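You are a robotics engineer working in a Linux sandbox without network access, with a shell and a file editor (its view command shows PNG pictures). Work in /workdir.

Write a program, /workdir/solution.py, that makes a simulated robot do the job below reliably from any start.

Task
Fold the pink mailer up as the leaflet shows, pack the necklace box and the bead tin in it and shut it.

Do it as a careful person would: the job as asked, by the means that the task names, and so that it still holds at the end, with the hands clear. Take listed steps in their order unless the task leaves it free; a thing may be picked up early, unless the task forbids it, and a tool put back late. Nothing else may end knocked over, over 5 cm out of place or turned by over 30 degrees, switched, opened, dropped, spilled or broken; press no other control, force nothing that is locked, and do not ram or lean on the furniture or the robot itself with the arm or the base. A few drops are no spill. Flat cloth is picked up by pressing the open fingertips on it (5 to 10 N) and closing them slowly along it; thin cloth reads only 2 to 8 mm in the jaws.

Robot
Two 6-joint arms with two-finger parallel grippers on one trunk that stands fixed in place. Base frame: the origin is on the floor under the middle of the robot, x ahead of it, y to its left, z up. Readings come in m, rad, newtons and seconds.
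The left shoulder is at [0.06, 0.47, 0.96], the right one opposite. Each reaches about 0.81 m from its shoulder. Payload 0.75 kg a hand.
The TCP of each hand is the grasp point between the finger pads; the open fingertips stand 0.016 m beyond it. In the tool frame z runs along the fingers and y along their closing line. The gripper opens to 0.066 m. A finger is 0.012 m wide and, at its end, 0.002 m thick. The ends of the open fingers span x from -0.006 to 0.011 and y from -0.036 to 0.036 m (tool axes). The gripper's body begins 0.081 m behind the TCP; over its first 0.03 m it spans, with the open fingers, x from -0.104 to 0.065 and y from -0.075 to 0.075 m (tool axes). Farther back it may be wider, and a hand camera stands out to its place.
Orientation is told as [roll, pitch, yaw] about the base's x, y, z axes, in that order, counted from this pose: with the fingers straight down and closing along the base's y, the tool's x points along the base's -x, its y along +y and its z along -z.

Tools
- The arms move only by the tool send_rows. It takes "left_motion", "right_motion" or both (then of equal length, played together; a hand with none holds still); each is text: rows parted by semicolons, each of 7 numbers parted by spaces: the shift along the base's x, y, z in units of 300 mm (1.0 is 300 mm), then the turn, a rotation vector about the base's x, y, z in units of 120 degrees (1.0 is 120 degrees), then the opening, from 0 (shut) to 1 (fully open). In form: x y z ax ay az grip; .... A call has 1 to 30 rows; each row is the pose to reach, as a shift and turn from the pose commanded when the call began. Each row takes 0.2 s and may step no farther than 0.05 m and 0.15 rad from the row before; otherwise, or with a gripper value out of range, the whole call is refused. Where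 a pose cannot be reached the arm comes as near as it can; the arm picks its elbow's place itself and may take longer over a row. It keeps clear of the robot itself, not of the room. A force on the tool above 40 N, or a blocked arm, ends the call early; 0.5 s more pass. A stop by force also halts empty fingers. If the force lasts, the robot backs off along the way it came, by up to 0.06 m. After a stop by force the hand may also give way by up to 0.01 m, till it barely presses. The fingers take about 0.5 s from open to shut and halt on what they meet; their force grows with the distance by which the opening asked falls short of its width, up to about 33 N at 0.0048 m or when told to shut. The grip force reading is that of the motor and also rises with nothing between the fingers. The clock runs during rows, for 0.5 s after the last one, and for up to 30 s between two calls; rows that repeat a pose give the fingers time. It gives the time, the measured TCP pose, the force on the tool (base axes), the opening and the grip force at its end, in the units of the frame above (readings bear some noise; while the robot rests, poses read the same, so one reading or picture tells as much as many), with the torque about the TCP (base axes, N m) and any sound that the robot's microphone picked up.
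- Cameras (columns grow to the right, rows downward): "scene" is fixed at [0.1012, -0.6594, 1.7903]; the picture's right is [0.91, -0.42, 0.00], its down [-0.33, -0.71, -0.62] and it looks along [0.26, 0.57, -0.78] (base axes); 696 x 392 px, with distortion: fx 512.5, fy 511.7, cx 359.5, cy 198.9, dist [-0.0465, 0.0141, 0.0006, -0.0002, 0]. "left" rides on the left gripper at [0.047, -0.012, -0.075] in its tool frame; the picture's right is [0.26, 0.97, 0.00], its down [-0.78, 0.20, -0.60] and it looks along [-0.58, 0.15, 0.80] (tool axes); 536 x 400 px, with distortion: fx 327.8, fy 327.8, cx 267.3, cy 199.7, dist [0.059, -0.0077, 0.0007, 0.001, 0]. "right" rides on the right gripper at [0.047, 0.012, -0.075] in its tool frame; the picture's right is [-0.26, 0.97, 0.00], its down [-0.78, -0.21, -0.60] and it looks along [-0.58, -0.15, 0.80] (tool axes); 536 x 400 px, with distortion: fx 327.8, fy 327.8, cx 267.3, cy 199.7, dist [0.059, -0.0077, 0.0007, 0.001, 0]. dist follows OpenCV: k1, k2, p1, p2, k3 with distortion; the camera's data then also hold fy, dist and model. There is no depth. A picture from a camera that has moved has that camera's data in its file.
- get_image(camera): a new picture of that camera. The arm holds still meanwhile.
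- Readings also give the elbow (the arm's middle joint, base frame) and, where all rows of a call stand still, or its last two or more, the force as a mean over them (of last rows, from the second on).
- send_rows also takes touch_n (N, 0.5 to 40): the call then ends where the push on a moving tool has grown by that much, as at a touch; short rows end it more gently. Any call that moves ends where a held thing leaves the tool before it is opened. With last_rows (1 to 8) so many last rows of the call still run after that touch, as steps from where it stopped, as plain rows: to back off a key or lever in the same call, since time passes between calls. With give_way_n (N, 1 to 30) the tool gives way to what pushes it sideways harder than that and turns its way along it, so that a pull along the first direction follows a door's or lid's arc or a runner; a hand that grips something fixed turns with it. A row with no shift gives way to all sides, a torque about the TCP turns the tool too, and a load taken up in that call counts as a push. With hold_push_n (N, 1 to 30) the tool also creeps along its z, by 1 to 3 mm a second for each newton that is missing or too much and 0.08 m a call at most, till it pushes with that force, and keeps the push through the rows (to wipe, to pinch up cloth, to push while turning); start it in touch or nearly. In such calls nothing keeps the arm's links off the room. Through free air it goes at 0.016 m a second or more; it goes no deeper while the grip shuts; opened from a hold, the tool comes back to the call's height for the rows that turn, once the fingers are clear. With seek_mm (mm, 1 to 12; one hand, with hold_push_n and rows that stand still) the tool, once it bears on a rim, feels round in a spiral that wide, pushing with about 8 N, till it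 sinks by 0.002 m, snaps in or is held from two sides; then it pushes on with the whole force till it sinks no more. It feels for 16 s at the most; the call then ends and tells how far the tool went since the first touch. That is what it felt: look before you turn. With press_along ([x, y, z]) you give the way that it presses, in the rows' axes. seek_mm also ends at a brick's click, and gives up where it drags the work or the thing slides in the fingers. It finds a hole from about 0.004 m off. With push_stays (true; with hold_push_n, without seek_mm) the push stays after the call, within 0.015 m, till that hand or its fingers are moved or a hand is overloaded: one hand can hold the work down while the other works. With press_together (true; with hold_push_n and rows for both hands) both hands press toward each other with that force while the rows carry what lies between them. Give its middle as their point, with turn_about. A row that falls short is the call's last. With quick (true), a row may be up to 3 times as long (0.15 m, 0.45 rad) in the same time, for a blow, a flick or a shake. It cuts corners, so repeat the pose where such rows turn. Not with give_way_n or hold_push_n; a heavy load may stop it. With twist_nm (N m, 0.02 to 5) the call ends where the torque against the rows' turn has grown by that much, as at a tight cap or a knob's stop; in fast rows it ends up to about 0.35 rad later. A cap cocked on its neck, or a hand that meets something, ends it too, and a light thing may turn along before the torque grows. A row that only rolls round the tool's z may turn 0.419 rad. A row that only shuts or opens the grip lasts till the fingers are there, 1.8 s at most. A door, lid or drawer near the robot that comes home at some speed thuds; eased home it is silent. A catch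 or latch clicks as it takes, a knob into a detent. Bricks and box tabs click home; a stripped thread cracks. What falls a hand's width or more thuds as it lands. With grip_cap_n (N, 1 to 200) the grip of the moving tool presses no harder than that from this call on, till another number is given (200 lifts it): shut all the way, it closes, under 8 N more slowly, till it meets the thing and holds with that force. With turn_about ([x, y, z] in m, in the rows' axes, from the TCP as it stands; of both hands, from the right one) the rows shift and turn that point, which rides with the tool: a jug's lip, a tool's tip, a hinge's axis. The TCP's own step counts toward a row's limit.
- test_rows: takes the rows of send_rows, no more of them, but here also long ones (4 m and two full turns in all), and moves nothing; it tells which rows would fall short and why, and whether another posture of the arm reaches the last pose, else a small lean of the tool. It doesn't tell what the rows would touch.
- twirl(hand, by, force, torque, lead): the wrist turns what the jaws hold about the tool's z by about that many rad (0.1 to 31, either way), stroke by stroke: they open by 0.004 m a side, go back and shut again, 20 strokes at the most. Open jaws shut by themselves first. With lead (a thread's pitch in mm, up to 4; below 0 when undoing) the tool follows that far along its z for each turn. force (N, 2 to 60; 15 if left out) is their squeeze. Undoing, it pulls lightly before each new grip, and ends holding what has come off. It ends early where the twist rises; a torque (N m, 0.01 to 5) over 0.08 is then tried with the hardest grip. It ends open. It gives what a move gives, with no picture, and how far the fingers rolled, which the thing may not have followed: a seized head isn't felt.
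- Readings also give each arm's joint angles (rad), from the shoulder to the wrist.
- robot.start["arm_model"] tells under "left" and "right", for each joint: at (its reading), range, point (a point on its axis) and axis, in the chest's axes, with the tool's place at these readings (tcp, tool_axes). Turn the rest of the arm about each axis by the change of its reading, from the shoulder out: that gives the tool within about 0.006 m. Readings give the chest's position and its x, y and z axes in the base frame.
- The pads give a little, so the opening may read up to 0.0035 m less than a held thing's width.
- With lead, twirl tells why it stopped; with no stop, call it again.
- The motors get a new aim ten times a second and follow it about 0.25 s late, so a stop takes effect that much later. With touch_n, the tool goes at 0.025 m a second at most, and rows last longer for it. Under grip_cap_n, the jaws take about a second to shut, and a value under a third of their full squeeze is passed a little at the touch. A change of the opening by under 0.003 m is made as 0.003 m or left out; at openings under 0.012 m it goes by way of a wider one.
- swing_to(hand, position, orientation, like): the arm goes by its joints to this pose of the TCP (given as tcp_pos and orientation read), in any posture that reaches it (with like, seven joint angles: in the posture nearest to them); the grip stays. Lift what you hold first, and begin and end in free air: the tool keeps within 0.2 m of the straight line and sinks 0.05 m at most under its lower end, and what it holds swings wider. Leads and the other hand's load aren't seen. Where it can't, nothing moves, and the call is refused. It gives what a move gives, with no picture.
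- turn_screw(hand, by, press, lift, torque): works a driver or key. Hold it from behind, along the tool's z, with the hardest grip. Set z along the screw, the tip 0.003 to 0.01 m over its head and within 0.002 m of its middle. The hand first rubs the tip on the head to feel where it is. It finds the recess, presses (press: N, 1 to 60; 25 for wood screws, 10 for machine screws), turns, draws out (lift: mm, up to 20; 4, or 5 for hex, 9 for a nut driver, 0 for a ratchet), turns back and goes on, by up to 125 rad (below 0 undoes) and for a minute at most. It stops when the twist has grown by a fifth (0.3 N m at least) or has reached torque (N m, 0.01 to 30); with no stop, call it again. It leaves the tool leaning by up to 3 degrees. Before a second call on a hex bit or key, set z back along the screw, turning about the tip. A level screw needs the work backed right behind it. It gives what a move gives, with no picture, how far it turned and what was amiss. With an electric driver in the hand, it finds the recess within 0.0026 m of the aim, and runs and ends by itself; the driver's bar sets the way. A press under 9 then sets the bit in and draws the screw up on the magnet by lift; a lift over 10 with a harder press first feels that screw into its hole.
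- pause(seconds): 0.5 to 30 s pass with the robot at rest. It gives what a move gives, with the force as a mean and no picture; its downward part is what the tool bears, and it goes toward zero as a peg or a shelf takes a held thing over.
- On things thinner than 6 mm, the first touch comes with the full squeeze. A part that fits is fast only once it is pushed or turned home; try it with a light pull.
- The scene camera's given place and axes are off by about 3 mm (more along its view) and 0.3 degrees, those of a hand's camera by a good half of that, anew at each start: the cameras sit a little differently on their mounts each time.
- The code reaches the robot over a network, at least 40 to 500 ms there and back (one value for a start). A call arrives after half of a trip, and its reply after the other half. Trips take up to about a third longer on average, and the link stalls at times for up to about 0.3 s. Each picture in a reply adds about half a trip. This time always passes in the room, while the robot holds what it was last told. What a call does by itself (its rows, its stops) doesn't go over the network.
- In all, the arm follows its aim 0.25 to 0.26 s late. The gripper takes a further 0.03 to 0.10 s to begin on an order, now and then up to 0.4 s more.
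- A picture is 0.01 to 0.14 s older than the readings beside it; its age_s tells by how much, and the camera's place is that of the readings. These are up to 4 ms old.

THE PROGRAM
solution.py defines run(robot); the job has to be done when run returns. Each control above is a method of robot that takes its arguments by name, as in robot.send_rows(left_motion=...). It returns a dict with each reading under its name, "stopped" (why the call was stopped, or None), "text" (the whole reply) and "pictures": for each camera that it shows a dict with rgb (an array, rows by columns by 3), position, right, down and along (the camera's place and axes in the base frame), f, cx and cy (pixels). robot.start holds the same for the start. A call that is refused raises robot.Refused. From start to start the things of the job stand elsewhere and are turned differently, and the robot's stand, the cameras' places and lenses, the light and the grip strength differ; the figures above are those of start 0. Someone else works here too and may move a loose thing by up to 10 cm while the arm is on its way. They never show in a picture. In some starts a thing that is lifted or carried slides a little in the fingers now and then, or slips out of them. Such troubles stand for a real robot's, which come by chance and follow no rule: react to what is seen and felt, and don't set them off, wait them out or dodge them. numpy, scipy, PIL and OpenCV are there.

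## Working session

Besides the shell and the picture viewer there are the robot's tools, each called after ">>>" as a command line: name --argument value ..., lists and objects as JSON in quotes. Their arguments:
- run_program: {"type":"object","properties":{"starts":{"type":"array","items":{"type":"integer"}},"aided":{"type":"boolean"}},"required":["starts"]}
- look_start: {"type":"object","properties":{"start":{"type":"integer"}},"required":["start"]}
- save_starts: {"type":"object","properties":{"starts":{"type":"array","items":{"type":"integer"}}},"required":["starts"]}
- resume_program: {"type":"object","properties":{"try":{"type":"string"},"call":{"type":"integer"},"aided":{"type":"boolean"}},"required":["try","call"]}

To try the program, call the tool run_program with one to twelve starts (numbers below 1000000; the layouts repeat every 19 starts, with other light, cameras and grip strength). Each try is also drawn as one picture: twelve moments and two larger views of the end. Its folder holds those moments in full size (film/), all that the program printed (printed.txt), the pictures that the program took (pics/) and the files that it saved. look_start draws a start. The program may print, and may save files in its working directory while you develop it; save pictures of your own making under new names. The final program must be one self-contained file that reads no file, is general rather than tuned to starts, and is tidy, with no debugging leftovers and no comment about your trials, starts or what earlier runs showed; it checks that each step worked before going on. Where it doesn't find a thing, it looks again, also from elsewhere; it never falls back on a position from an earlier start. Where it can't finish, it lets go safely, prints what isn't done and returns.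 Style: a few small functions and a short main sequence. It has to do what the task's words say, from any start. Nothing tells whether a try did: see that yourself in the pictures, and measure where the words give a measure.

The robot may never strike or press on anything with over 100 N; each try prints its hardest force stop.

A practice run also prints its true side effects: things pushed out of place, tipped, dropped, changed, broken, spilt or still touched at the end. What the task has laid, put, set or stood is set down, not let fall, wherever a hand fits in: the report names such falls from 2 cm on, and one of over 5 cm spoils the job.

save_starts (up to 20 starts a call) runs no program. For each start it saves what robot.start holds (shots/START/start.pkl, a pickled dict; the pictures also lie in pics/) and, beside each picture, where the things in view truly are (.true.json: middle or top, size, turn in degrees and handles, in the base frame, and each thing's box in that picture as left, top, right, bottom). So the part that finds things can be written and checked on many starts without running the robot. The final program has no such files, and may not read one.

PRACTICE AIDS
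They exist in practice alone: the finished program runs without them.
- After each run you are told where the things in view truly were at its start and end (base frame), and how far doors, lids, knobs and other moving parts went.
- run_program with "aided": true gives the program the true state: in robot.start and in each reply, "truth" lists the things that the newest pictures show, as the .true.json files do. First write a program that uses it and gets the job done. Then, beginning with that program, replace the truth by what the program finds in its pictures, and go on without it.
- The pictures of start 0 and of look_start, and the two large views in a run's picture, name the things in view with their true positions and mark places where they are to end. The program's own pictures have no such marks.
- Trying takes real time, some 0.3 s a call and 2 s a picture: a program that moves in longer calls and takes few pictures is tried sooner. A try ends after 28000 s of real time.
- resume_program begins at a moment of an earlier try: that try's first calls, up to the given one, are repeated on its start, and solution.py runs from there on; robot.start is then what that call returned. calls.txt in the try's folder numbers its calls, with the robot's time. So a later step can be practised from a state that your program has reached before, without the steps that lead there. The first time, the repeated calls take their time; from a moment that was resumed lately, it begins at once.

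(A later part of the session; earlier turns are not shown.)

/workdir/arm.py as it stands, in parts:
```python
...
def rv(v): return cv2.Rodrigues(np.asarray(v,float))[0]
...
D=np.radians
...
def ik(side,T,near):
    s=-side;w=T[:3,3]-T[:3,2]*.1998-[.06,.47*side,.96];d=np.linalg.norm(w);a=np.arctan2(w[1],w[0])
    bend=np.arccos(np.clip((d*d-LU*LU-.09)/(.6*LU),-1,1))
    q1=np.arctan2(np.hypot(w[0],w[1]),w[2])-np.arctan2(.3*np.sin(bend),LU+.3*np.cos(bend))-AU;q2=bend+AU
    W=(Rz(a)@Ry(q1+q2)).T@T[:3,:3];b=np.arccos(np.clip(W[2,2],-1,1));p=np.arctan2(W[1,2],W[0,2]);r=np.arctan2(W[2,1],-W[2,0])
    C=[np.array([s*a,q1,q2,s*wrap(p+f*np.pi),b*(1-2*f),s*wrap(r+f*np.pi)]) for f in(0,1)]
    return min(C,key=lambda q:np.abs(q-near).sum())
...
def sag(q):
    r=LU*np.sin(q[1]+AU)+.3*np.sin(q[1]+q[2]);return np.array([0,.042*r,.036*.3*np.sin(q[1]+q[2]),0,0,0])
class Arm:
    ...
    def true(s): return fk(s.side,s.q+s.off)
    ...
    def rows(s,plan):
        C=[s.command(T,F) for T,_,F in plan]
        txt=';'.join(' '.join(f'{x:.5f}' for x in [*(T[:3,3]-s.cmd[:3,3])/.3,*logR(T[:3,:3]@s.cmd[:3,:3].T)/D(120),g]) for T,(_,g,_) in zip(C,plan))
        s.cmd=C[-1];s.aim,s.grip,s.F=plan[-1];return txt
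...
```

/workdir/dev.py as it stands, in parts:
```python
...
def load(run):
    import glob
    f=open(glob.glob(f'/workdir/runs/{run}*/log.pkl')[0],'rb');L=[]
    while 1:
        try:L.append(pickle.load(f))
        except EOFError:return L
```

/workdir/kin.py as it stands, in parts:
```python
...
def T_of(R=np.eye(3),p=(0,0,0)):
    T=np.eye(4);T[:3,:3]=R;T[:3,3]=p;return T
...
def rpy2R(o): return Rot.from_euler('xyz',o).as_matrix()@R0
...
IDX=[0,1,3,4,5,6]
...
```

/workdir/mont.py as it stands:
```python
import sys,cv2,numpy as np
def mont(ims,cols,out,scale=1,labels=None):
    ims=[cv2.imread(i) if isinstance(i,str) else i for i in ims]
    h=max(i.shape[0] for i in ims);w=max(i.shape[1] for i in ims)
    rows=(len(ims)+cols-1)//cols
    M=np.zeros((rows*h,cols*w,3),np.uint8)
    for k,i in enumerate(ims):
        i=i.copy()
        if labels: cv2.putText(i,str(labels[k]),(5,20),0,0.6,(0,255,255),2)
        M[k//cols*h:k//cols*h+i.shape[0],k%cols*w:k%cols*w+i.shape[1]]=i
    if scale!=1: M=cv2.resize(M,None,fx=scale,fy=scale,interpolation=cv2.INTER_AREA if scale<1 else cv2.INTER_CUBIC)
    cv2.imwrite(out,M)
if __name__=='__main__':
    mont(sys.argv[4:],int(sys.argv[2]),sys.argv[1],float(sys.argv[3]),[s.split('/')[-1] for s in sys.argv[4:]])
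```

```bash
cd /workdir && cat ex.py flatfit.py dev.py solution.py pics.py show.sh
```

```text
from arm import *
import flatfit,card,dev,pickle
from scipy.optimize import least_squares
SHORT={'back wall':'back','front wall':'front','lid':'lid','tuck flap':'tuck'}
for a,b in(('left','L'),('right','R')): SHORT.update({a+' back ear':'bear'+b,a+' front ear':'fear'+b,a+' outer wall':'outer'+b,a+' wall top':'top'+b,a+' inner wall':'inner'+b,a+' lid wing':'wing'+b})
class Ex:
    def __init__(s,robot,state=None):
        s.r=dev.Rec(robot);s.L=Arm(s.r,'left');s.R=Arm(s.r,'right');s.ang={}
        if state:
            d=pickle.load(open(state,'rb'));s.r.n=d['n'];s.ang=d['ang'];s.M=d['M']
            for a in(s.L,s.R): a.__dict__.update(d[a.name])
        else:
            s.upd()
            for a in(s.L,s.R): a.TC=inv(a.Tread)@card.camT(robot.start['pictures'][a.name])
    def save(s,name):
        pickle.dump(dict(n=s.r.n,ang=s.ang,M=s.M,**{a.name:{k:v for k,v in a.__dict__.items() if k!='robot'} for a in(s.L,s.R)}),open('/workdir/st/'+name,'wb'));print('saved',name,'call',s.r.n)
    def upd(s):
        s.seen=[]
        for t in s.r.last.get('truth',[]):
            n=t['name'][12:]
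            if t['name']=='pink mailer': s.M=T_of(Rz(D(t['yaw']+90)),[*t['centre'][:2],.74]);s.tilt=t['tilt']
            elif n in SHORT: s.ang[SHORT[n]]=t['now'];s.seen.append(SHORT[n])
    def pose(s,p,R,loc=(4,0,15)):
        T=s.M@T_of(R,np.array(p)/1e3-R@np.array(loc)/1e3);return T
    def where(s,a,loc=(4,0,15)): return (ap(inv(s.M)@a.true(),np.array(loc)/1e3)*1e3).round(1)
    def say(s,tag,a,loc=(4,0,15)):
        s.upd();print(tag,s.r.n,s.where(a,loc),'F',a.force.round(0),'M',(s.M[:2,3]*1e3).round(),round(np.degrees(np.arctan2(s.M[1,0],s.M[0,0]))),s.tilt,' '.join(f'{k}:{s.ang[k]:.0f}' for k in s.seen if abs(s.ang[k])>.9))
    def pic(s,*cams):
        for c in cams: r=s.r.get_image(camera=c)
        return r['pictures'][c]
    def calib(s,a,poses):
        obs=[]
        for i,T in enumerate(poses):
            a.swing(T) if i==0 else a.go(T)
            c=s.pic(a.name);M=s.M@T_of(p=[0,0,.0014]);q=ik(a.side,card.camT(c)@inv(a.TC),a.q)
            CM,info=flatfit.fit(c,inv(fk(a.side,q+a.off)@a.TC)@M,flatfit.finger_mask(c,a.gap,a.TC))
            if info and info['n']>80: obs.append((q,M@inv(CM)@inv(a.TC)))
            def f(x): return np.concatenate([np.r_[(T[:3,3]-fk(a.side,q+x)[:3,3])*1e3,logR(T[:3,:3]@fk(a.side,q+x)[:3,:3].T)*170] for q,T in obs]+[x/[.02,.01,.02,.05,.05,.05]])
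            r=least_squares(f,a.off);a.off=r.x;a.aim=fk(a.side,a.q+a.off)
            print('cal',a.name,info and info['n'],np.degrees(a.off).round(1),np.abs(r.fun[:-6]).max().round(1) if obs else '')
def ori(az,tilt,roll=0):
    "fingers lean toward azimuth az by tilt; roll 0 = camera on the side the fingers point away from, closing line level"
    return Rz(D(az))@Ry(-D(tilt))@Rz(D(roll))@R0
def grasp(e,panel,uv,d,ang,flip=1,depth=(4,0,15)):
    "tool pose with the fingertips at flat point uv of the panel, pointing along flat direction d"
    F=card.frames({k:D(v) for k,v in ang.items()})[panel];z=np.array([*d,0.]);z/=np.linalg.norm(z);y=np.array([0,0,-1.*flip])
    R=F[:3,:3]@np.array([np.cross(y,z),y,z]).T
    return e.pose(ap(F,np.array([*uv,0])/1e3)*1e3+[0,0,1.4],R,depth)
def wedge(e,a,edge,az,tilt=43,flip=1,names=()):
    d=np.array([np.cos(D(az)),np.sin(D(az)),0]);O=ori(az,tilt,90*flip);loc=(4,33*flip,15);a.loc=np.array(loc)/1e3;w=e.M[:3,:3]@d;up=np.array([0,0,1.])
    P=lambda s,z:e.pose(np.r_[edge,z]+d*s,O,loc)
    def rep(g=1):
        e.upd();p=e.where(a,(4,33*g*flip,15));return f"{(p-np.r_[edge,0])@d:.1f},{p[2]:.1f} ({','.join(str(e.ang.get(n)) for n in names)})"
    a.go((P(-10,12),1,(0,0,0)),P(-7,5));a.settle(1)
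    for k in range(4):
        a.go((P(-7,4),1,(0,0,0)),(P(-6,-1),1,-1.5*up),step=.004);out=[rep()];z0=e.where(a,loc)[2]
        a.go((P(-2,-.5),1,5*w),P(-2,-.5),step=.002);out.append(rep())
        if (e.where(a,loc)-np.r_[edge,0])@d<1.5:
            a.go((a.aim,.93),(a.aim,.86),(a.aim,.79),a.aim);out.append(rep(.79));print('flick',out)
            a.go((P(-7,3),1,(0,0,0)),step=.01);continue
        a.go((P(10,1),1,2*w),step=.004);out.append(rep());print('under',out);a.F=np.zeros(3);return True
from card import *
from scipy.ndimage import map_coordinates,gaussian_filter
def outline_pts(step=4):
    S=4;M=np.zeros((500*S,500*S),'u1');o=np.array([150,250])
    for n in PAN: cv2.fillPoly(M,[((np.array(PAN[n][3])+o)*S*16).astype('i4')],255,shift=4)
    for s in SLOTS: cv2.fillPoly(M,[((np.array(s)+o)*S*16).astype('i4')],0,shift=4)
    P=[];N=[];I=[]
    for k,poly in enumerate([PAN[n][3] for n in PAN]+SLOTS):
        poly=np.array(poly,float)
        for e,(a,b) in enumerate(zip(poly,np.roll(poly,-1,0))):
            L=np.linalg.norm(b-a);n=max(1,int(L/step));nn=np.array([b[1]-a[1],a[0]-b[0]])/L
            for t in (np.arange(n)+.5)/n:
                p=a+t*(b-a);g=lambda q:M[int((q[1]+o[1])*S),int((q[0]+o[0])*S)]>0
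                for sg in(1,-1):
                    if g(p-sg*nn*1.5) and not g(p+sg*nn*1.5) and not g(p+sg*nn*3.5): P.append(p);N.append(sg*nn);I.append((k,e))
    return P3(P,TH/2),np.c_[np.array(N),np.zeros(len(N))],np.array(I)
OP,ON,OI=outline_pts()
def pinkness(rgb):
    f=gaussian_filter(rgb.astype('f4'),(.7,.7,0));return f[...,2]*1.0-f[...,1]*.85+f[...,0]*.2
def finger_mask(c,gap,TC):
    m=np.zeros(c['rgb'].shape[:2],'u1')
    for s in(1,-1):
        for pts in ([(11,-2,16),(11,4,16),(-3,-2,16),(-3,4,16),(23,3,-42),(23,31,-42),(-27,0,-42),(-27,31,-42)],[(23,3,-38),(23,32,-38),(31,3,-52),(31,32,-52),(-27,0,-42),(-27,31,-42),(-30,3,-75),(10,3,-70),(10,32,-65)]):
            P=np.array(pts,float);P[:,1]=s*(P[:,1]+gap*500);p=pix({**c,'dist':[0]*5},ap(inv(TC),P/1e3))
            cv2.fillConvexPoly(m,cv2.convexHull(np.clip(p,-5000,5000).astype('i4')),1)
    return cv2.dilate(m,np.ones((9,9),'u1'))>0
def fit(c,CM,mask,ranges=(45,30,20,12,8,5,3,3)):
    I=pinkness(c['rgb']);H,W=I.shape
    for rg in ranges:
        X=ap(CM,OP);p=pix(c,X);t=pix(c,ap(CM,OP+.001*np.cross(ON,[0,0,1])))-p;n=np.c_[t[:,1],-t[:,0]];n/=np.linalg.norm(n,axis=1)[:,None]+1e-9
        n*=np.sign(((pix(c,ap(CM,OP+.001*ON))-p)*n).sum(1))[:,None]
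        s=np.arange(-rg-2,rg+2.1,.5);q=p[:,None]+n[:,None]*s[None,:,None]
        v=map_coordinates(I,[q[...,1],q[...,0]],order=1,mode='nearest');bad=map_coordinates(mask.astype('u1'),[q[...,1],q[...,0]],order=0,cval=1)>0
        g=v[:,:-4]-v[:,4:];g[bad[:,:-4]|bad[:,4:]]=0;s=s[2:-2]
        k=(g*(1-.3*np.abs(s)/rg)).argmax(1);k=np.clip(k,1,len(s)-2);i=np.arange(len(k));a,b,cc=g[i,k-1],g[i,k],g[i,k+1]
        d=s[k]+.5*np.clip((a-cc)/(2*(a-2*b+cc)-1e-6),-1,1);ok=(b>14)&(X[:,2]>.03)&~bad[:,bad.shape[1]//2]
        if ok.sum()<20: return CM,None
        J=np.stack([((pix(c,X+(np.eye(3)[j]*1e-5 if j<3 else np.cross(np.eye(3)[j-3]*1e-5,X)))-p)*n).sum(1)/1e-5 for j in range(6)],1)[ok];d=d[ok];x=np.zeros(6)
        for sc in (rg/2,rg/3,rg/4,rg/5,rg/5):
            w=1/(1+((d-J@x)/sc)**2)**2;A=J.T@(J*w[:,None])/sc**2
            x=np.linalg.solve(A+np.diag([1/.002**2]*3+[1/.02**2]*3),J.T@(w*d)/sc**2)
        CM=T_of(rv(x[3:]),x[:3])@CM
    r=d-J@x
    return CM,dict(n=int((np.abs(r)<1).sum()),tot=int(ok.sum()),r=r,ok=ok,sd=np.sqrt(np.diag(np.linalg.inv(A+1e-6*np.eye(6)))),scale=((pix(c,ap(CM,OP+.001*ON))-p)*n).sum(1)[ok])
if __name__=='__main__':
    import pickle,dev,sys
    from mont import mont
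    res=[];ims=[]
    for run in sys.argv[1:]:
        o=pickle.load(open(f'runs/{run}/cal.pkl','rb'));st=dev.load(run)[0][2]
        m=st['truth'][0];M=T_of(rv([0,0,np.radians(m['yaw']+90)]),[*m['centre'][:2],.7414])
        for h,cmd,r,c in o:
            TC=inv(T_of(rpy2R(st[h+'_orientation']),st[h+'_tcp_pos']))@camT(st['pictures'][h])
            mask=finger_mask(c,r[h+'_finger_gap'],TC);CM,info=fit(c,inv(camT(c))@M,mask)
            Tr=camT(c)@inv(TC);Tt=M@inv(CM)@inv(TC)
            if info and info['n']>60: print(h,info['n'],info['tot'],(Tt[:3,3]-Tr[:3,3]).round(4)*1e3,np.degrees(logR(Tt[:3,:3]@Tr[:3,:3].T)).round(1),(info['sd'][:3]*1e3).round(1));res.append((run,h,cmd,r,Tr,Tt,info))
            im=draw(c,CM,{},1);im[mask]//=2;ims.append(im)
    mont(ims[:8]+ims[22:26],4,'v/a.png',.9);pickle.dump(res,open('res.pkl','wb'))
"""Recording wrapper: logs every call and reply of a try."""
import pickle,numpy as np
class Rec:
    def __init__(s,robot,n0=0):
        s.r=robot;s.start=robot.start;s.Refused=robot.Refused;s.n=n0;s.f=open('log.pkl','wb');s.last=robot.start
        pickle.dump(('start',{},robot.start),s.f)
    def __getattr__(s,name):
        def call(**kw):
            s.n+=1
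            r=getattr(s.r,name)(**kw);s.last=r
            pickle.dump((name,kw,r),s.f);s.f.flush();return r
        return call
def load(run):
    import glob
    f=open(glob.glob(f'/workdir/runs/{run}*/log.pkl')[0],'rb');L=[]
    while 1:
        try:L.append(pickle.load(f))
        except EOFError:return L
import sys;sys.path.insert(0,'/workdir')
from ex import *
def run(robot):
    e=Ex(robot,'/workdir/st/a1');L,R=e.L,e.R;e.pic('scene')
    wedge(e,L,(0,229),-90,names=('outerL','topL','innerL'));loc=(4,33,15)
    L.go(e.pose((0,207,8),ori(-90,43,90),loc),step=.003);e.say('w',L,loc)
    G=lambda o,t,i:grasp(e,'innerL',(0,208),(0,-1),dict(outerL=o,topL=t,innerL=i))
    L.go((G(18,14,13),.15),step=.005);e.say('g',L);L.go((L.aim,0),L.aim,L.aim);e.say('g',L);print(L.gap)
    e.save('a2')
    R.go((R.aim,None,(0,0,0)),e.pose((0,-60,80),ori(80,35)),e.pose((0,-220,120),ori(80,35)));e.pic('scene')
    for o in(30,45,60,75,90,105,120):
        L.go(G(o,max(0,40-o)*.6,max(0,40-o)*.6),step=.01);e.say(o,L)
        if o in(60,120): e.pic('scene')
    L.go((L.aim,1),L.aim,L.aim);e.say('open',L)
    for o in(105,90,75): L.go(G(o,0,0),step=.01);e.say(o,L)
    L.go(T_of(p=[0,0,.06])@L.aim);e.say('off',L);e.pic('scene')
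    for t in(1,5,20): e.r.pause(seconds=t);e.say(t,L)
import sys,glob,cv2
from mont import mont
d=sorted(glob.glob('/workdir/runs/*'))[-1] if len(sys.argv)<2 or sys.argv[1]=='.' else glob.glob(f'/workdir/runs/{sys.argv[1]}*')[0]
P=[p for p in sorted(glob.glob(d+'/pics/*.png')) if '/000_' not in p]
if len(sys.argv)>2 and sys.argv[2]!='.': P=eval('P['+sys.argv[2]+']')
ims=[]
for p in P:
    im=cv2.imread(p)
    if 'scene' in p: im=cv2.resize(im[0:260,210:558],(536,400),interpolation=cv2.INTER_CUBIC)
    ims.append(im)
mont(ims,min(len(P),int(sys.argv[3]) if len(sys.argv)>3 else 3),'/workdir/v/a.png',float(sys.argv[4]) if len(sys.argv)>4 else 1,[p.split('/')[-1][:-4] for p in P])
#!/bin/bash
d=$(ls -d /workdir/runs/* | tail -1); echo $d; cat $d/printed.txt | grep -v '^ *$' | tail -${1:-60}
```

View /workdir/start0/pics/000_scene.png

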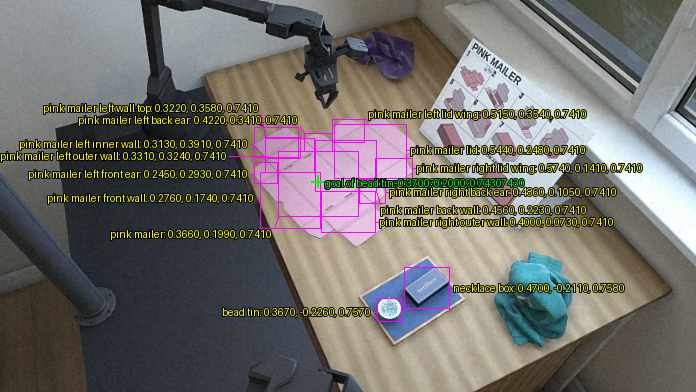

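```bash
cd /workdir && ls v runs pics st; python3 -c "
import json
for t in json.load(open('shots/0/pics/000_scene.true.json')) if True else 0: print(t)
" 2>&1 | cut -c1-400 | head -40; ls shots/0 shots/0/pics
```

```text
pics:

runs:
002_start0
003_start0
003_start10
004_start10
005_start10
006_start10
007_start10
008_start10
009_start10
010_start10

st:
a0
a1
a2

v:
a.png
b.png
c.png
time_s
things
shots/0:
pics
start.pkl

shots/0/pics:
000_left.json
000_left.png
000_left.true.json
000_right.json
000_right.png
000_right.true.json
000_scene.json
000_scene.png
000_scene.true.json
```

```bash
cd /workdir && python3 -c "
import json
for t in json.load(open('shots/0/pics/000_scene.true.json'))['things']: print(t)
" 2>&1 | cut -c1-520 | head -40; ls runs/010_start10 runs/010_start10/film; cat runs/010_start10/printed.txt | tail -30
```

```text
{'name': 'pink mailer', 'centre': [0.366, 0.199, 0.741], 'size': [0.196, 0.123, 0.003], 'yaw': -75.0, 'tilt': 0, 'foot_top_z': [0.74, 0.743], 'box': [278, 151, 358, 216]}
{'name': 'necklace box', 'centre': [0.47, -0.211, 0.758], 'size': [0.05, 0.095, 0.02], 'yaw': -78.0, 'tilt': 0, 'foot_top_z': [0.748, 0.768], 'box': [404, 267, 449, 308]}
{'name': 'pink mailer inside', 'top': [0.37, 0.2, 0.743], 'size': [0.152, 0.096], 'yaw': -75.0}
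{'name': 'bead tin', 'centre': [0.367, -0.226, 0.757], 'size': [0.052, 0.052, 0.018], 'yaw': 98.0, 'tilt': 0, 'foot_top_z': [0.748, 0.766], 'box': [377, 298, 401, 321]}
{'name': 'pink mailer back wall', 'centre': [0.456, 0.223, 0.741], 'moves': 'turns', 'axis': [0.26, -0.96, 0.0], 'pivot': [0.425, 0.215, 0.741], 'now': -0.0, 'shut_open': [90.0, 0.0], 'box': [315, 140, 376, 191]}
{'name': 'pink mailer left back ear', 'centre': [0.422, 0.341, 0.741], 'handles': [[0.412, 0.361, 0.741]], 'moves': 'turns', 'axis': [0.96, 0.26, 0.0], 'pivot': [0.431, 0.315, 0.741], 'now': 0.0, 'shut_open': [90.0, 0.0], 'box': [304, 133, 332, 151]}
{'name': 'pink mailer left outer wall', 'centre': [0.331, 0.324, 0.741], 'moves': 'turns', 'axis': [0.96, 0.26, 0.0], 'pivot': [0.34, 0.294, 0.741], 'now': 0.0, 'shut_open': [90.0, 0.0], 'box': [265, 138, 314, 172]}
{'name': 'pink mailer lid', 'centre': [0.544, 0.248, 0.741], 'moves': 'turns', 'axis': [0.26, -0.96, 0.0], 'pivot': [0.486, 0.232, 0.741], 'now': -0.0, 'shut_open': [90.0, 0.0], 'box': [334, 124, 406, 178]}
{'name': 'pink mailer left lid wing', 'centre': [0.515, 0.354, 0.741], 'handles': [[0.522, 0.379, 0.741]], 'moves': 'turns', 'axis': [0.96, 0.26, 0.0], 'pivot': [0.519, 0.331, 0.741], 'now': 0.0, 'shut_open': [90.0, 0.0], 'box': [332, 119, 364, 142]}
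{'name': 'pink mailer left wall top', 'centre': [0.322, 0.358, 0.741], 'moves': 'turns', 'axis': [0.96, 0.26, 0.0], 'pivot': [0.323, 0.354, 0.741], 'now': 0.0, 'shut_open': [90.0, 0.0], 'box': [265, 137, 300, 158]}
{'name': 'pink mailer left inner wall', 'centre': [0.313, 0.391, 0.741], 'handles': [[0.307, 0.413, 0.741]], 'moves': 'turns', 'axis': [0.96, 0.26, 0.0], 'pivot': [0.321, 0.361, 0.741], 'now': 0.0, 'shut_open': [90.0, 0.0], 'box': [254, 127, 298, 157]}
{'name': 'pink mailer front wall', 'centre': [0.276, 0.174, 0.741], 'moves': 'turns', 'axis': [-0.26, 0.96, 0.0], 'pivot': [0.306, 0.183, 0.741], 'now': 0.0, 'shut_open': [90.0, 0.0], 'box': [260, 172, 320, 228]}
{'name': 'pink mailer right back ear', 'centre': [0.486, 0.105, 0.741], 'handles': [[0.488, 0.083, 0.741]], 'moves': 'turns', 'axis': [-0.96, -0.26, 0.0], 'pivot': [0.481, 0.132, 0.741], 'now': 0.0, 'shut_open': [90.0, 0.0], 'box': [359, 179, 385, 203]}
{'name': 'pink mailer left front ear', 'centre': [0.245, 0.293, 0.741], 'handles': [[0.243, 0.315, 0.741]], 'moves': 'turns', 'axis': [0.96, 0.26, 0.0], 'pivot': [0.25, 0.266, 0.741], 'now': -0.0, 'shut_open': [90.0, 0.0], 'box': [254, 162, 277, 183]}
{'name': 'pink mailer right outer wall', 'centre': [0.4, 0.073, 0.741], 'moves': 'turns', 'axis': [-0.96, -0.26, 0.0], 'pivot': [0.392, 0.104, 0.741], 'now': 0.0, 'shut_open': [90.0, 0.0], 'box': [321, 191, 375, 232]}
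{'name': 'pink mailer right lid wing', 'centre': [0.574, 0.141, 0.741], 'handles': [[0.592, 0.123, 0.741]], 'moves': 'turns', 'axis': [-0.96, -0.26, 0.0], 'pivot': [0.565, 0.163, 0.741], 'now': 0.0, 'shut_open': [90.0, 0.0], 'box': [375, 158, 412, 181]}
runs/010_start10:
calls.txt
film
film.png
log.pkl
pics
printed.txt
solution.py

runs/010_start10/film:
00_38s.png
01_39s.png
02_51s.png
03_57s.png
04_62s.png
05_70s.png
06_75s.png
07_84s.png
08_89s.png
09_92s.png
10_121s.png
11_121s.png
flick ['-7.7,-0.9 (0.0,-0.0,0.0)', '-3.2,-0.5 (0.0,0.0,-0.0)', '-2.2,3.9 (0.1,0.9,1.1)']
flick ['-5.2,-1.0 (-0.0,0.6,0.8)', '-2.8,-0.6 (0.0,0.5,0.6)', '-1.9,2.9 (1.2,0.7,0.7)']
under ['-3.7,-1.3 (0.5,1.0,0.9)', '2.2,-0.1 (2.3,1.3,1.1)', '8.4,-0.8 (3.7,1.6,1.4)']
w 44 [ -5.8 211.    0.6] F [-1.  4. -7.] M [315. 108.] 1 0 innerL:3 topL:3 outerL:6
g 45 [ -2.3 191.6  47.2] F [  4.  -3. -10.] M [315. 108.] 1 0 innerL:7 topL:8 outerL:21
g 46 [ -2.2 190.7  48.5] F [ 6. -2. -1.] M [315. 108.] 1 0 innerL:11 topL:11 outerL:21
0.002
saved a2 call 46
30 49 [ -2.1 190.7  58.4] F [ 4. -1. -6.] M [314. 104.] 1 2 innerL:10 topL:10 outerL:19 outerR:1
45 50 [ -0.2 188.5  74.2] F [ 3.  1. -6.] M [316.  93.] 2 5 innerL:10 topL:10 outerL:19 topR:1 outerR:3 fearR:1 bearR:2
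60 51 [ -1.3 175.5  88.8] F [-0.  1. -7.] M [313.  74.] 2 6 innerL:15 topL:15 outerL:24 innerR:1 topR:1 outerR:3 fearR:1 bearR:3
75 53 [ -2.4 157.5 105.1] F [-5.  6.  0.] M [314.  47.] 2 6 innerL:16 topL:16 outerL:36 topR:2 outerR:3 innerR:1 fearR:3 bearR:2
90 54 [ -2.2 119.3 109.3] F [-6. 10.  0.] M [316.  31.] 2 3 innerL:9 topL:10 outerL:68 outerR:3 fearR:3 bearR:1
105 55 [ -2.6  76.7 105.9] F [-7. 13.  0.] M [318.  30.] 2 2 innerL:2 topL:4 outerL:98 outerR:2 fearR:2 bearR:1
120 56 [-1.2 51.3 95.1] F [-8. 18.  1.] M [319.  26.] 2 2 innerL:2 topL:4 outerL:114 outerR:2 fearR:1 bearR:1
open 58 [-1.  49.6 95.1] F [-6. 14.  1.] M [319.  26.] 2 1 innerL:4 topL:4 outerL:98 outerR:1 fearR:1 bearR:1
105 59 [-2.4 69.  98.1] F [  8. -14.  -2.] M [319.  26.] 2 0 innerL:4 topL:5 outerL:86 fearR:1 bearR:1
90 60 [ -2.3  97.3 103.5] F [  6. -10.  -3.] M [319.  26.] 2 0 innerL:4 topL:5 outerL:71 fearR:1 bearR:1
75 61 [ -1.8 126.1 100. ] F [ 7. -8. -3.] M [319.  26.] 2 0 innerL:3 topL:4 outerL:56 fearR:1 bearR:1
off 62 [ -4.9 128.9 156.3] F [-0.  1. -6.] M [318.  26.] 2 0 innerL:3 topL:4 outerL:56 fearR:1 bearR:1
1 64 [ -4.9 128.9 156.3] F [-0.  1. -6.] M [318.  26.] 2 0 innerL:3 topL:4 outerL:56 fearR:1 bearR:1
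5 65 [ -4.9 128.9 156.3] F [-0.  1. -6.] M [318.  26.] 2 0 innerL:3 topL:4 outerL:56 fearR:1 bearR:1
20 66 [ -4.9 128.9 156.3] F [-0.  1. -6.] M [318.  26.] 2 0 innerL:3 topL:4 outerL:56 fearR:1 bearR:1
```

```bash
cd /workdir && python3 pics.py 010 . 3 1
```

```text
(no output)
```

View /workdir/v/a.png

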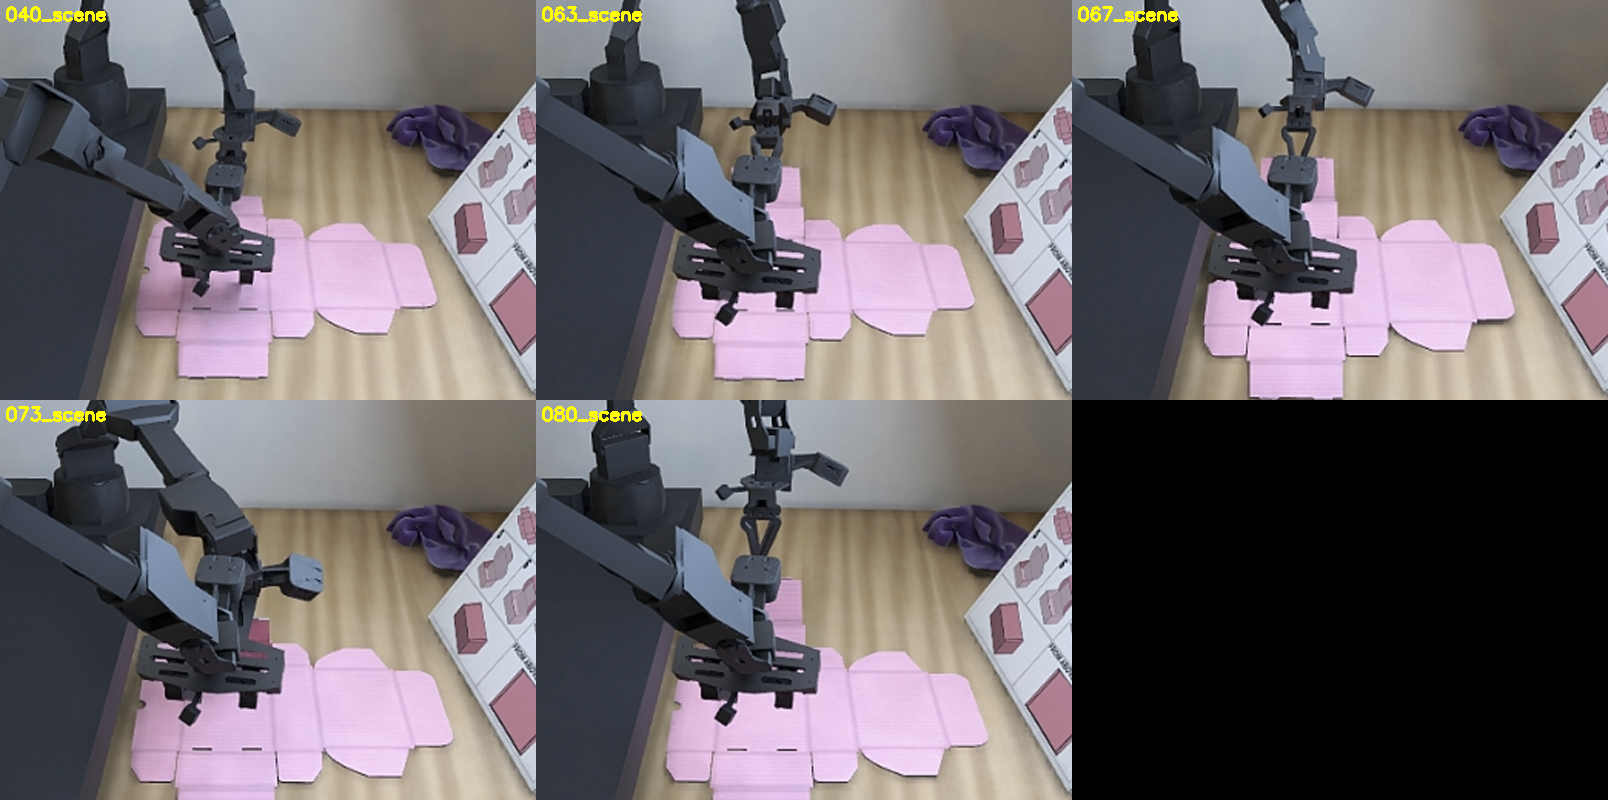

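```bash
cd /workdir
cat > an5.py <<'E'
from arm import *
import dev
for run in ['003_start0','003_start10']:
    L=dev.load(run);st=L[0][2];data={}
    for n,side in(('left',1),('right',-1)):
        cmd=T_of(rpy2R(st[n+'_orientation']),st[n+'_tcp_pos']);q=np.array(st[n+'_joint angles'])[IDX];qc=q.copy();s=np.zeros(6);rows=[]
        for name,kw,r in L[1:]:
            if name=='swing_to' and kw['hand']==n: seq=[T_of(rpy2R(kw['orientation']),kw['position'])]
            elif name=='send_rows' and n+'_motion' in kw:
                seq=[]
                for row in kw[n+'_motion'].split(';'):
                    v=np.array(row.split(),float);seq.append(T_of(rv(v[3:6]*D(120))@cmd[:3,:3],cmd[:3,3]+v[:3]*.3))
            else: continue
            q=ik(side,T_of(rpy2R(r[n+'_orientation']),r[n+'_tcp_pos']),np.array(r[n+'_joint angles'])[IDX])
            for T in seq:
                q2=ik(side,T,q);s=np.clip(s+(q2-qc)/.01,-1,1);qc=q2
            cmd=seq[-1]
            if 'short' in r['text'] or 'measured' in r['text']: cmd=T_of(rpy2R(r[n+'_orientation']),r[n+'_tcp_pos']);continue
            rows.append((q,q-qc,s.copy()))
        Q,E,S=map(np.array,zip(*rows));print(run,n,len(Q))
        for j in range(6):
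            g=np.array([sag(q)[j] for q in Q]);A=np.c_[np.ones(len(Q)),S[:,j],g]
            x=np.linalg.lstsq(A,E[:,j],rcond=None)[0];print(j,x.round(4),'raw',(E[:,j]-g).std().round(4),'res',(E[:,j]-A@x).std().round(4))
print(np.c_[E*1e3,S].round(1))
E
python3 an5.py
```

```text
003_start0 left 25
0 [-0.0006 -0.004   0.    ] raw 0.005 res 0.0031
1 [-0.0088 -0.0121  1.3806] raw 0.0115 res 0.0034
2 [ 0.0113 -0.0079 -0.1086] raw 0.0092 res 0.0057
3 [-0.0012 -0.0034  0.    ] raw 0.0043 res 0.003
4 [-0.0022 -0.0024  0.    ] raw 0.0058 res 0.0052
5 [-0.0004 -0.0089  0.    ] raw 0.0095 res 0.0037
003_start0 right 25
0 [-0.0003 -0.0011  0.    ] raw 0.0023 res 0.0021
1 [ 0.0026 -0.0135  0.723 ] raw 0.0145 res 0.0059
2 [-0.0691 -0.0087  8.273 ] raw 0.015 res 0.0104
3 [-0.0003 -0.005   0.    ] raw 0.0062 res 0.0042
4 [-0.0019 -0.0056  0.    ] raw 0.0092 res 0.0076
5 [ 0.0005 -0.0079  0.    ] raw 0.0088 res 0.0046
003_start10 left 25
0 [ 0.0015 -0.0042  0.    ] raw 0.0047 res 0.0025
1 [-0.0032 -0.0126  1.0966] raw 0.0126 res 0.0033
2 [ 0.0236 -0.0115 -1.5024] raw 0.0114 res 0.0045
3 [-0.0016 -0.0032  0.    ] raw 0.0038 res 0.0024
4 [-0.0015 -0.0042  0.    ] raw 0.0058 res 0.0041
5 [ 0.0016 -0.0072  0.    ] raw 0.0079 res 0.0032
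003_start10 right 21
0 [-0.0006 -0.0025  0.    ] raw 0.0075 res 0.007
1 [-0.0668 -0.0162  3.5328] raw 0.0182 res 0.0115
2 [  0.1411  -0.0164 -13.5989] raw 0.0297 res 0.0263
3 [-0.0063 -0.0059  0.    ] raw 0.0149 res 0.0138
4 [ 0.0051 -0.0022  0.    ] raw 0.0202 res 0.0201
5 [-0.001 -0.008  0.   ] raw 0.0122 res 0.0092
[[ -0.9   7.5   0.   -4.    6.5  12.5   1.    1.    1.    0.   -1.   -1. ]
 [ -1.2 -24.4  83.9  -3.9 -42.2 -15.5  -1.    1.   -1.    1.    1.    1. ]
 [ -5.6  33.3  -6.9   6.5  -1.1   0.1  -1.   -1.    1.   -1.    1.   -1. ]
 [ -9.   22.2   4.6   9.1  -5.  -16.9   1.   -1.    1.   -1.   -1.    1. ]
 [ -1.   -3.9  38.9  -4.7 -20.3  -8.8   1.    1.   -1.   -0.9   1.    1. ]
 [ -1.7  27.7  11.8   6.8  -6.9   1.7  -1.   -1.    1.   -1.   -1.   -1. ]
 [ -2.3   2.2  17.9   9.9  -3.   -2.1  -1.    1.   -1.    1.    1.   -1. ]
 [ -8.1  -7.6  40.7   6.6 -17.3 -14.8  -0.5   1.   -1.    1.    1.    1. ]
 [  4.9  45.5 -53.7 -26.6  47.3  -5.9   1.   -1.    1.    1.    1.    1. ]
 [ 15.7  18.8 -29.2 -21.1  17.8  20.2  -1.   -1.    1.    1.    1.   -1. ]
 [ -2.4  19.2  -4.   12.9   0.4  -3.4  -0.8  -1.    1.   -1.   -1.   -1. ]
 [ -1.1  -2.3  -4.3 -22.5   2.9  -9.6   1.    0.8  -1.    1.    1.    1. ]
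 [  4.6  36.4 -39.8 -26.9  48.9  10.7   1.   -1.    1.   -1.   -1.    1. ]
 [  3.6  -2.5  -2.2 -25.5   9.5  20.1  -1.    1.   -1.   -0.    1.   -1. ]
 [  1.8  11.7   2.4 -20.3  -2.6  14.   -1.   -1.    1.    0.6  -1.   -1. ]
 [ -8.2   7.  -11.2 -12.    5.9   6.6   1.   -1.    1.   -1.    1.   -1. ]
 [  8.8  -6.2  -1.8 -27.4   7.6  -7.2  -1.    1.   -1.    1.    1.    1. ]
 [ -6.8  -4.8   9.3  12.2   2.3  -3.7  -1.    1.   -1.    1.   -1.   -1. ]
 [-12.7  13.4  -3.9  11.3  -2.1 -25.4   1.   -1.    1.   -1.   -1.    1. ]
 [ -2.1  22.7 -47.3 -19.2  27.    3.2   1.    1.   -1.    1.    1.    1. ]
 [ 17.5 -27.8  -0.4   2.5  24.1  11.6  -1.   -1.    1.   -1.   -1.   -1. ]]
```

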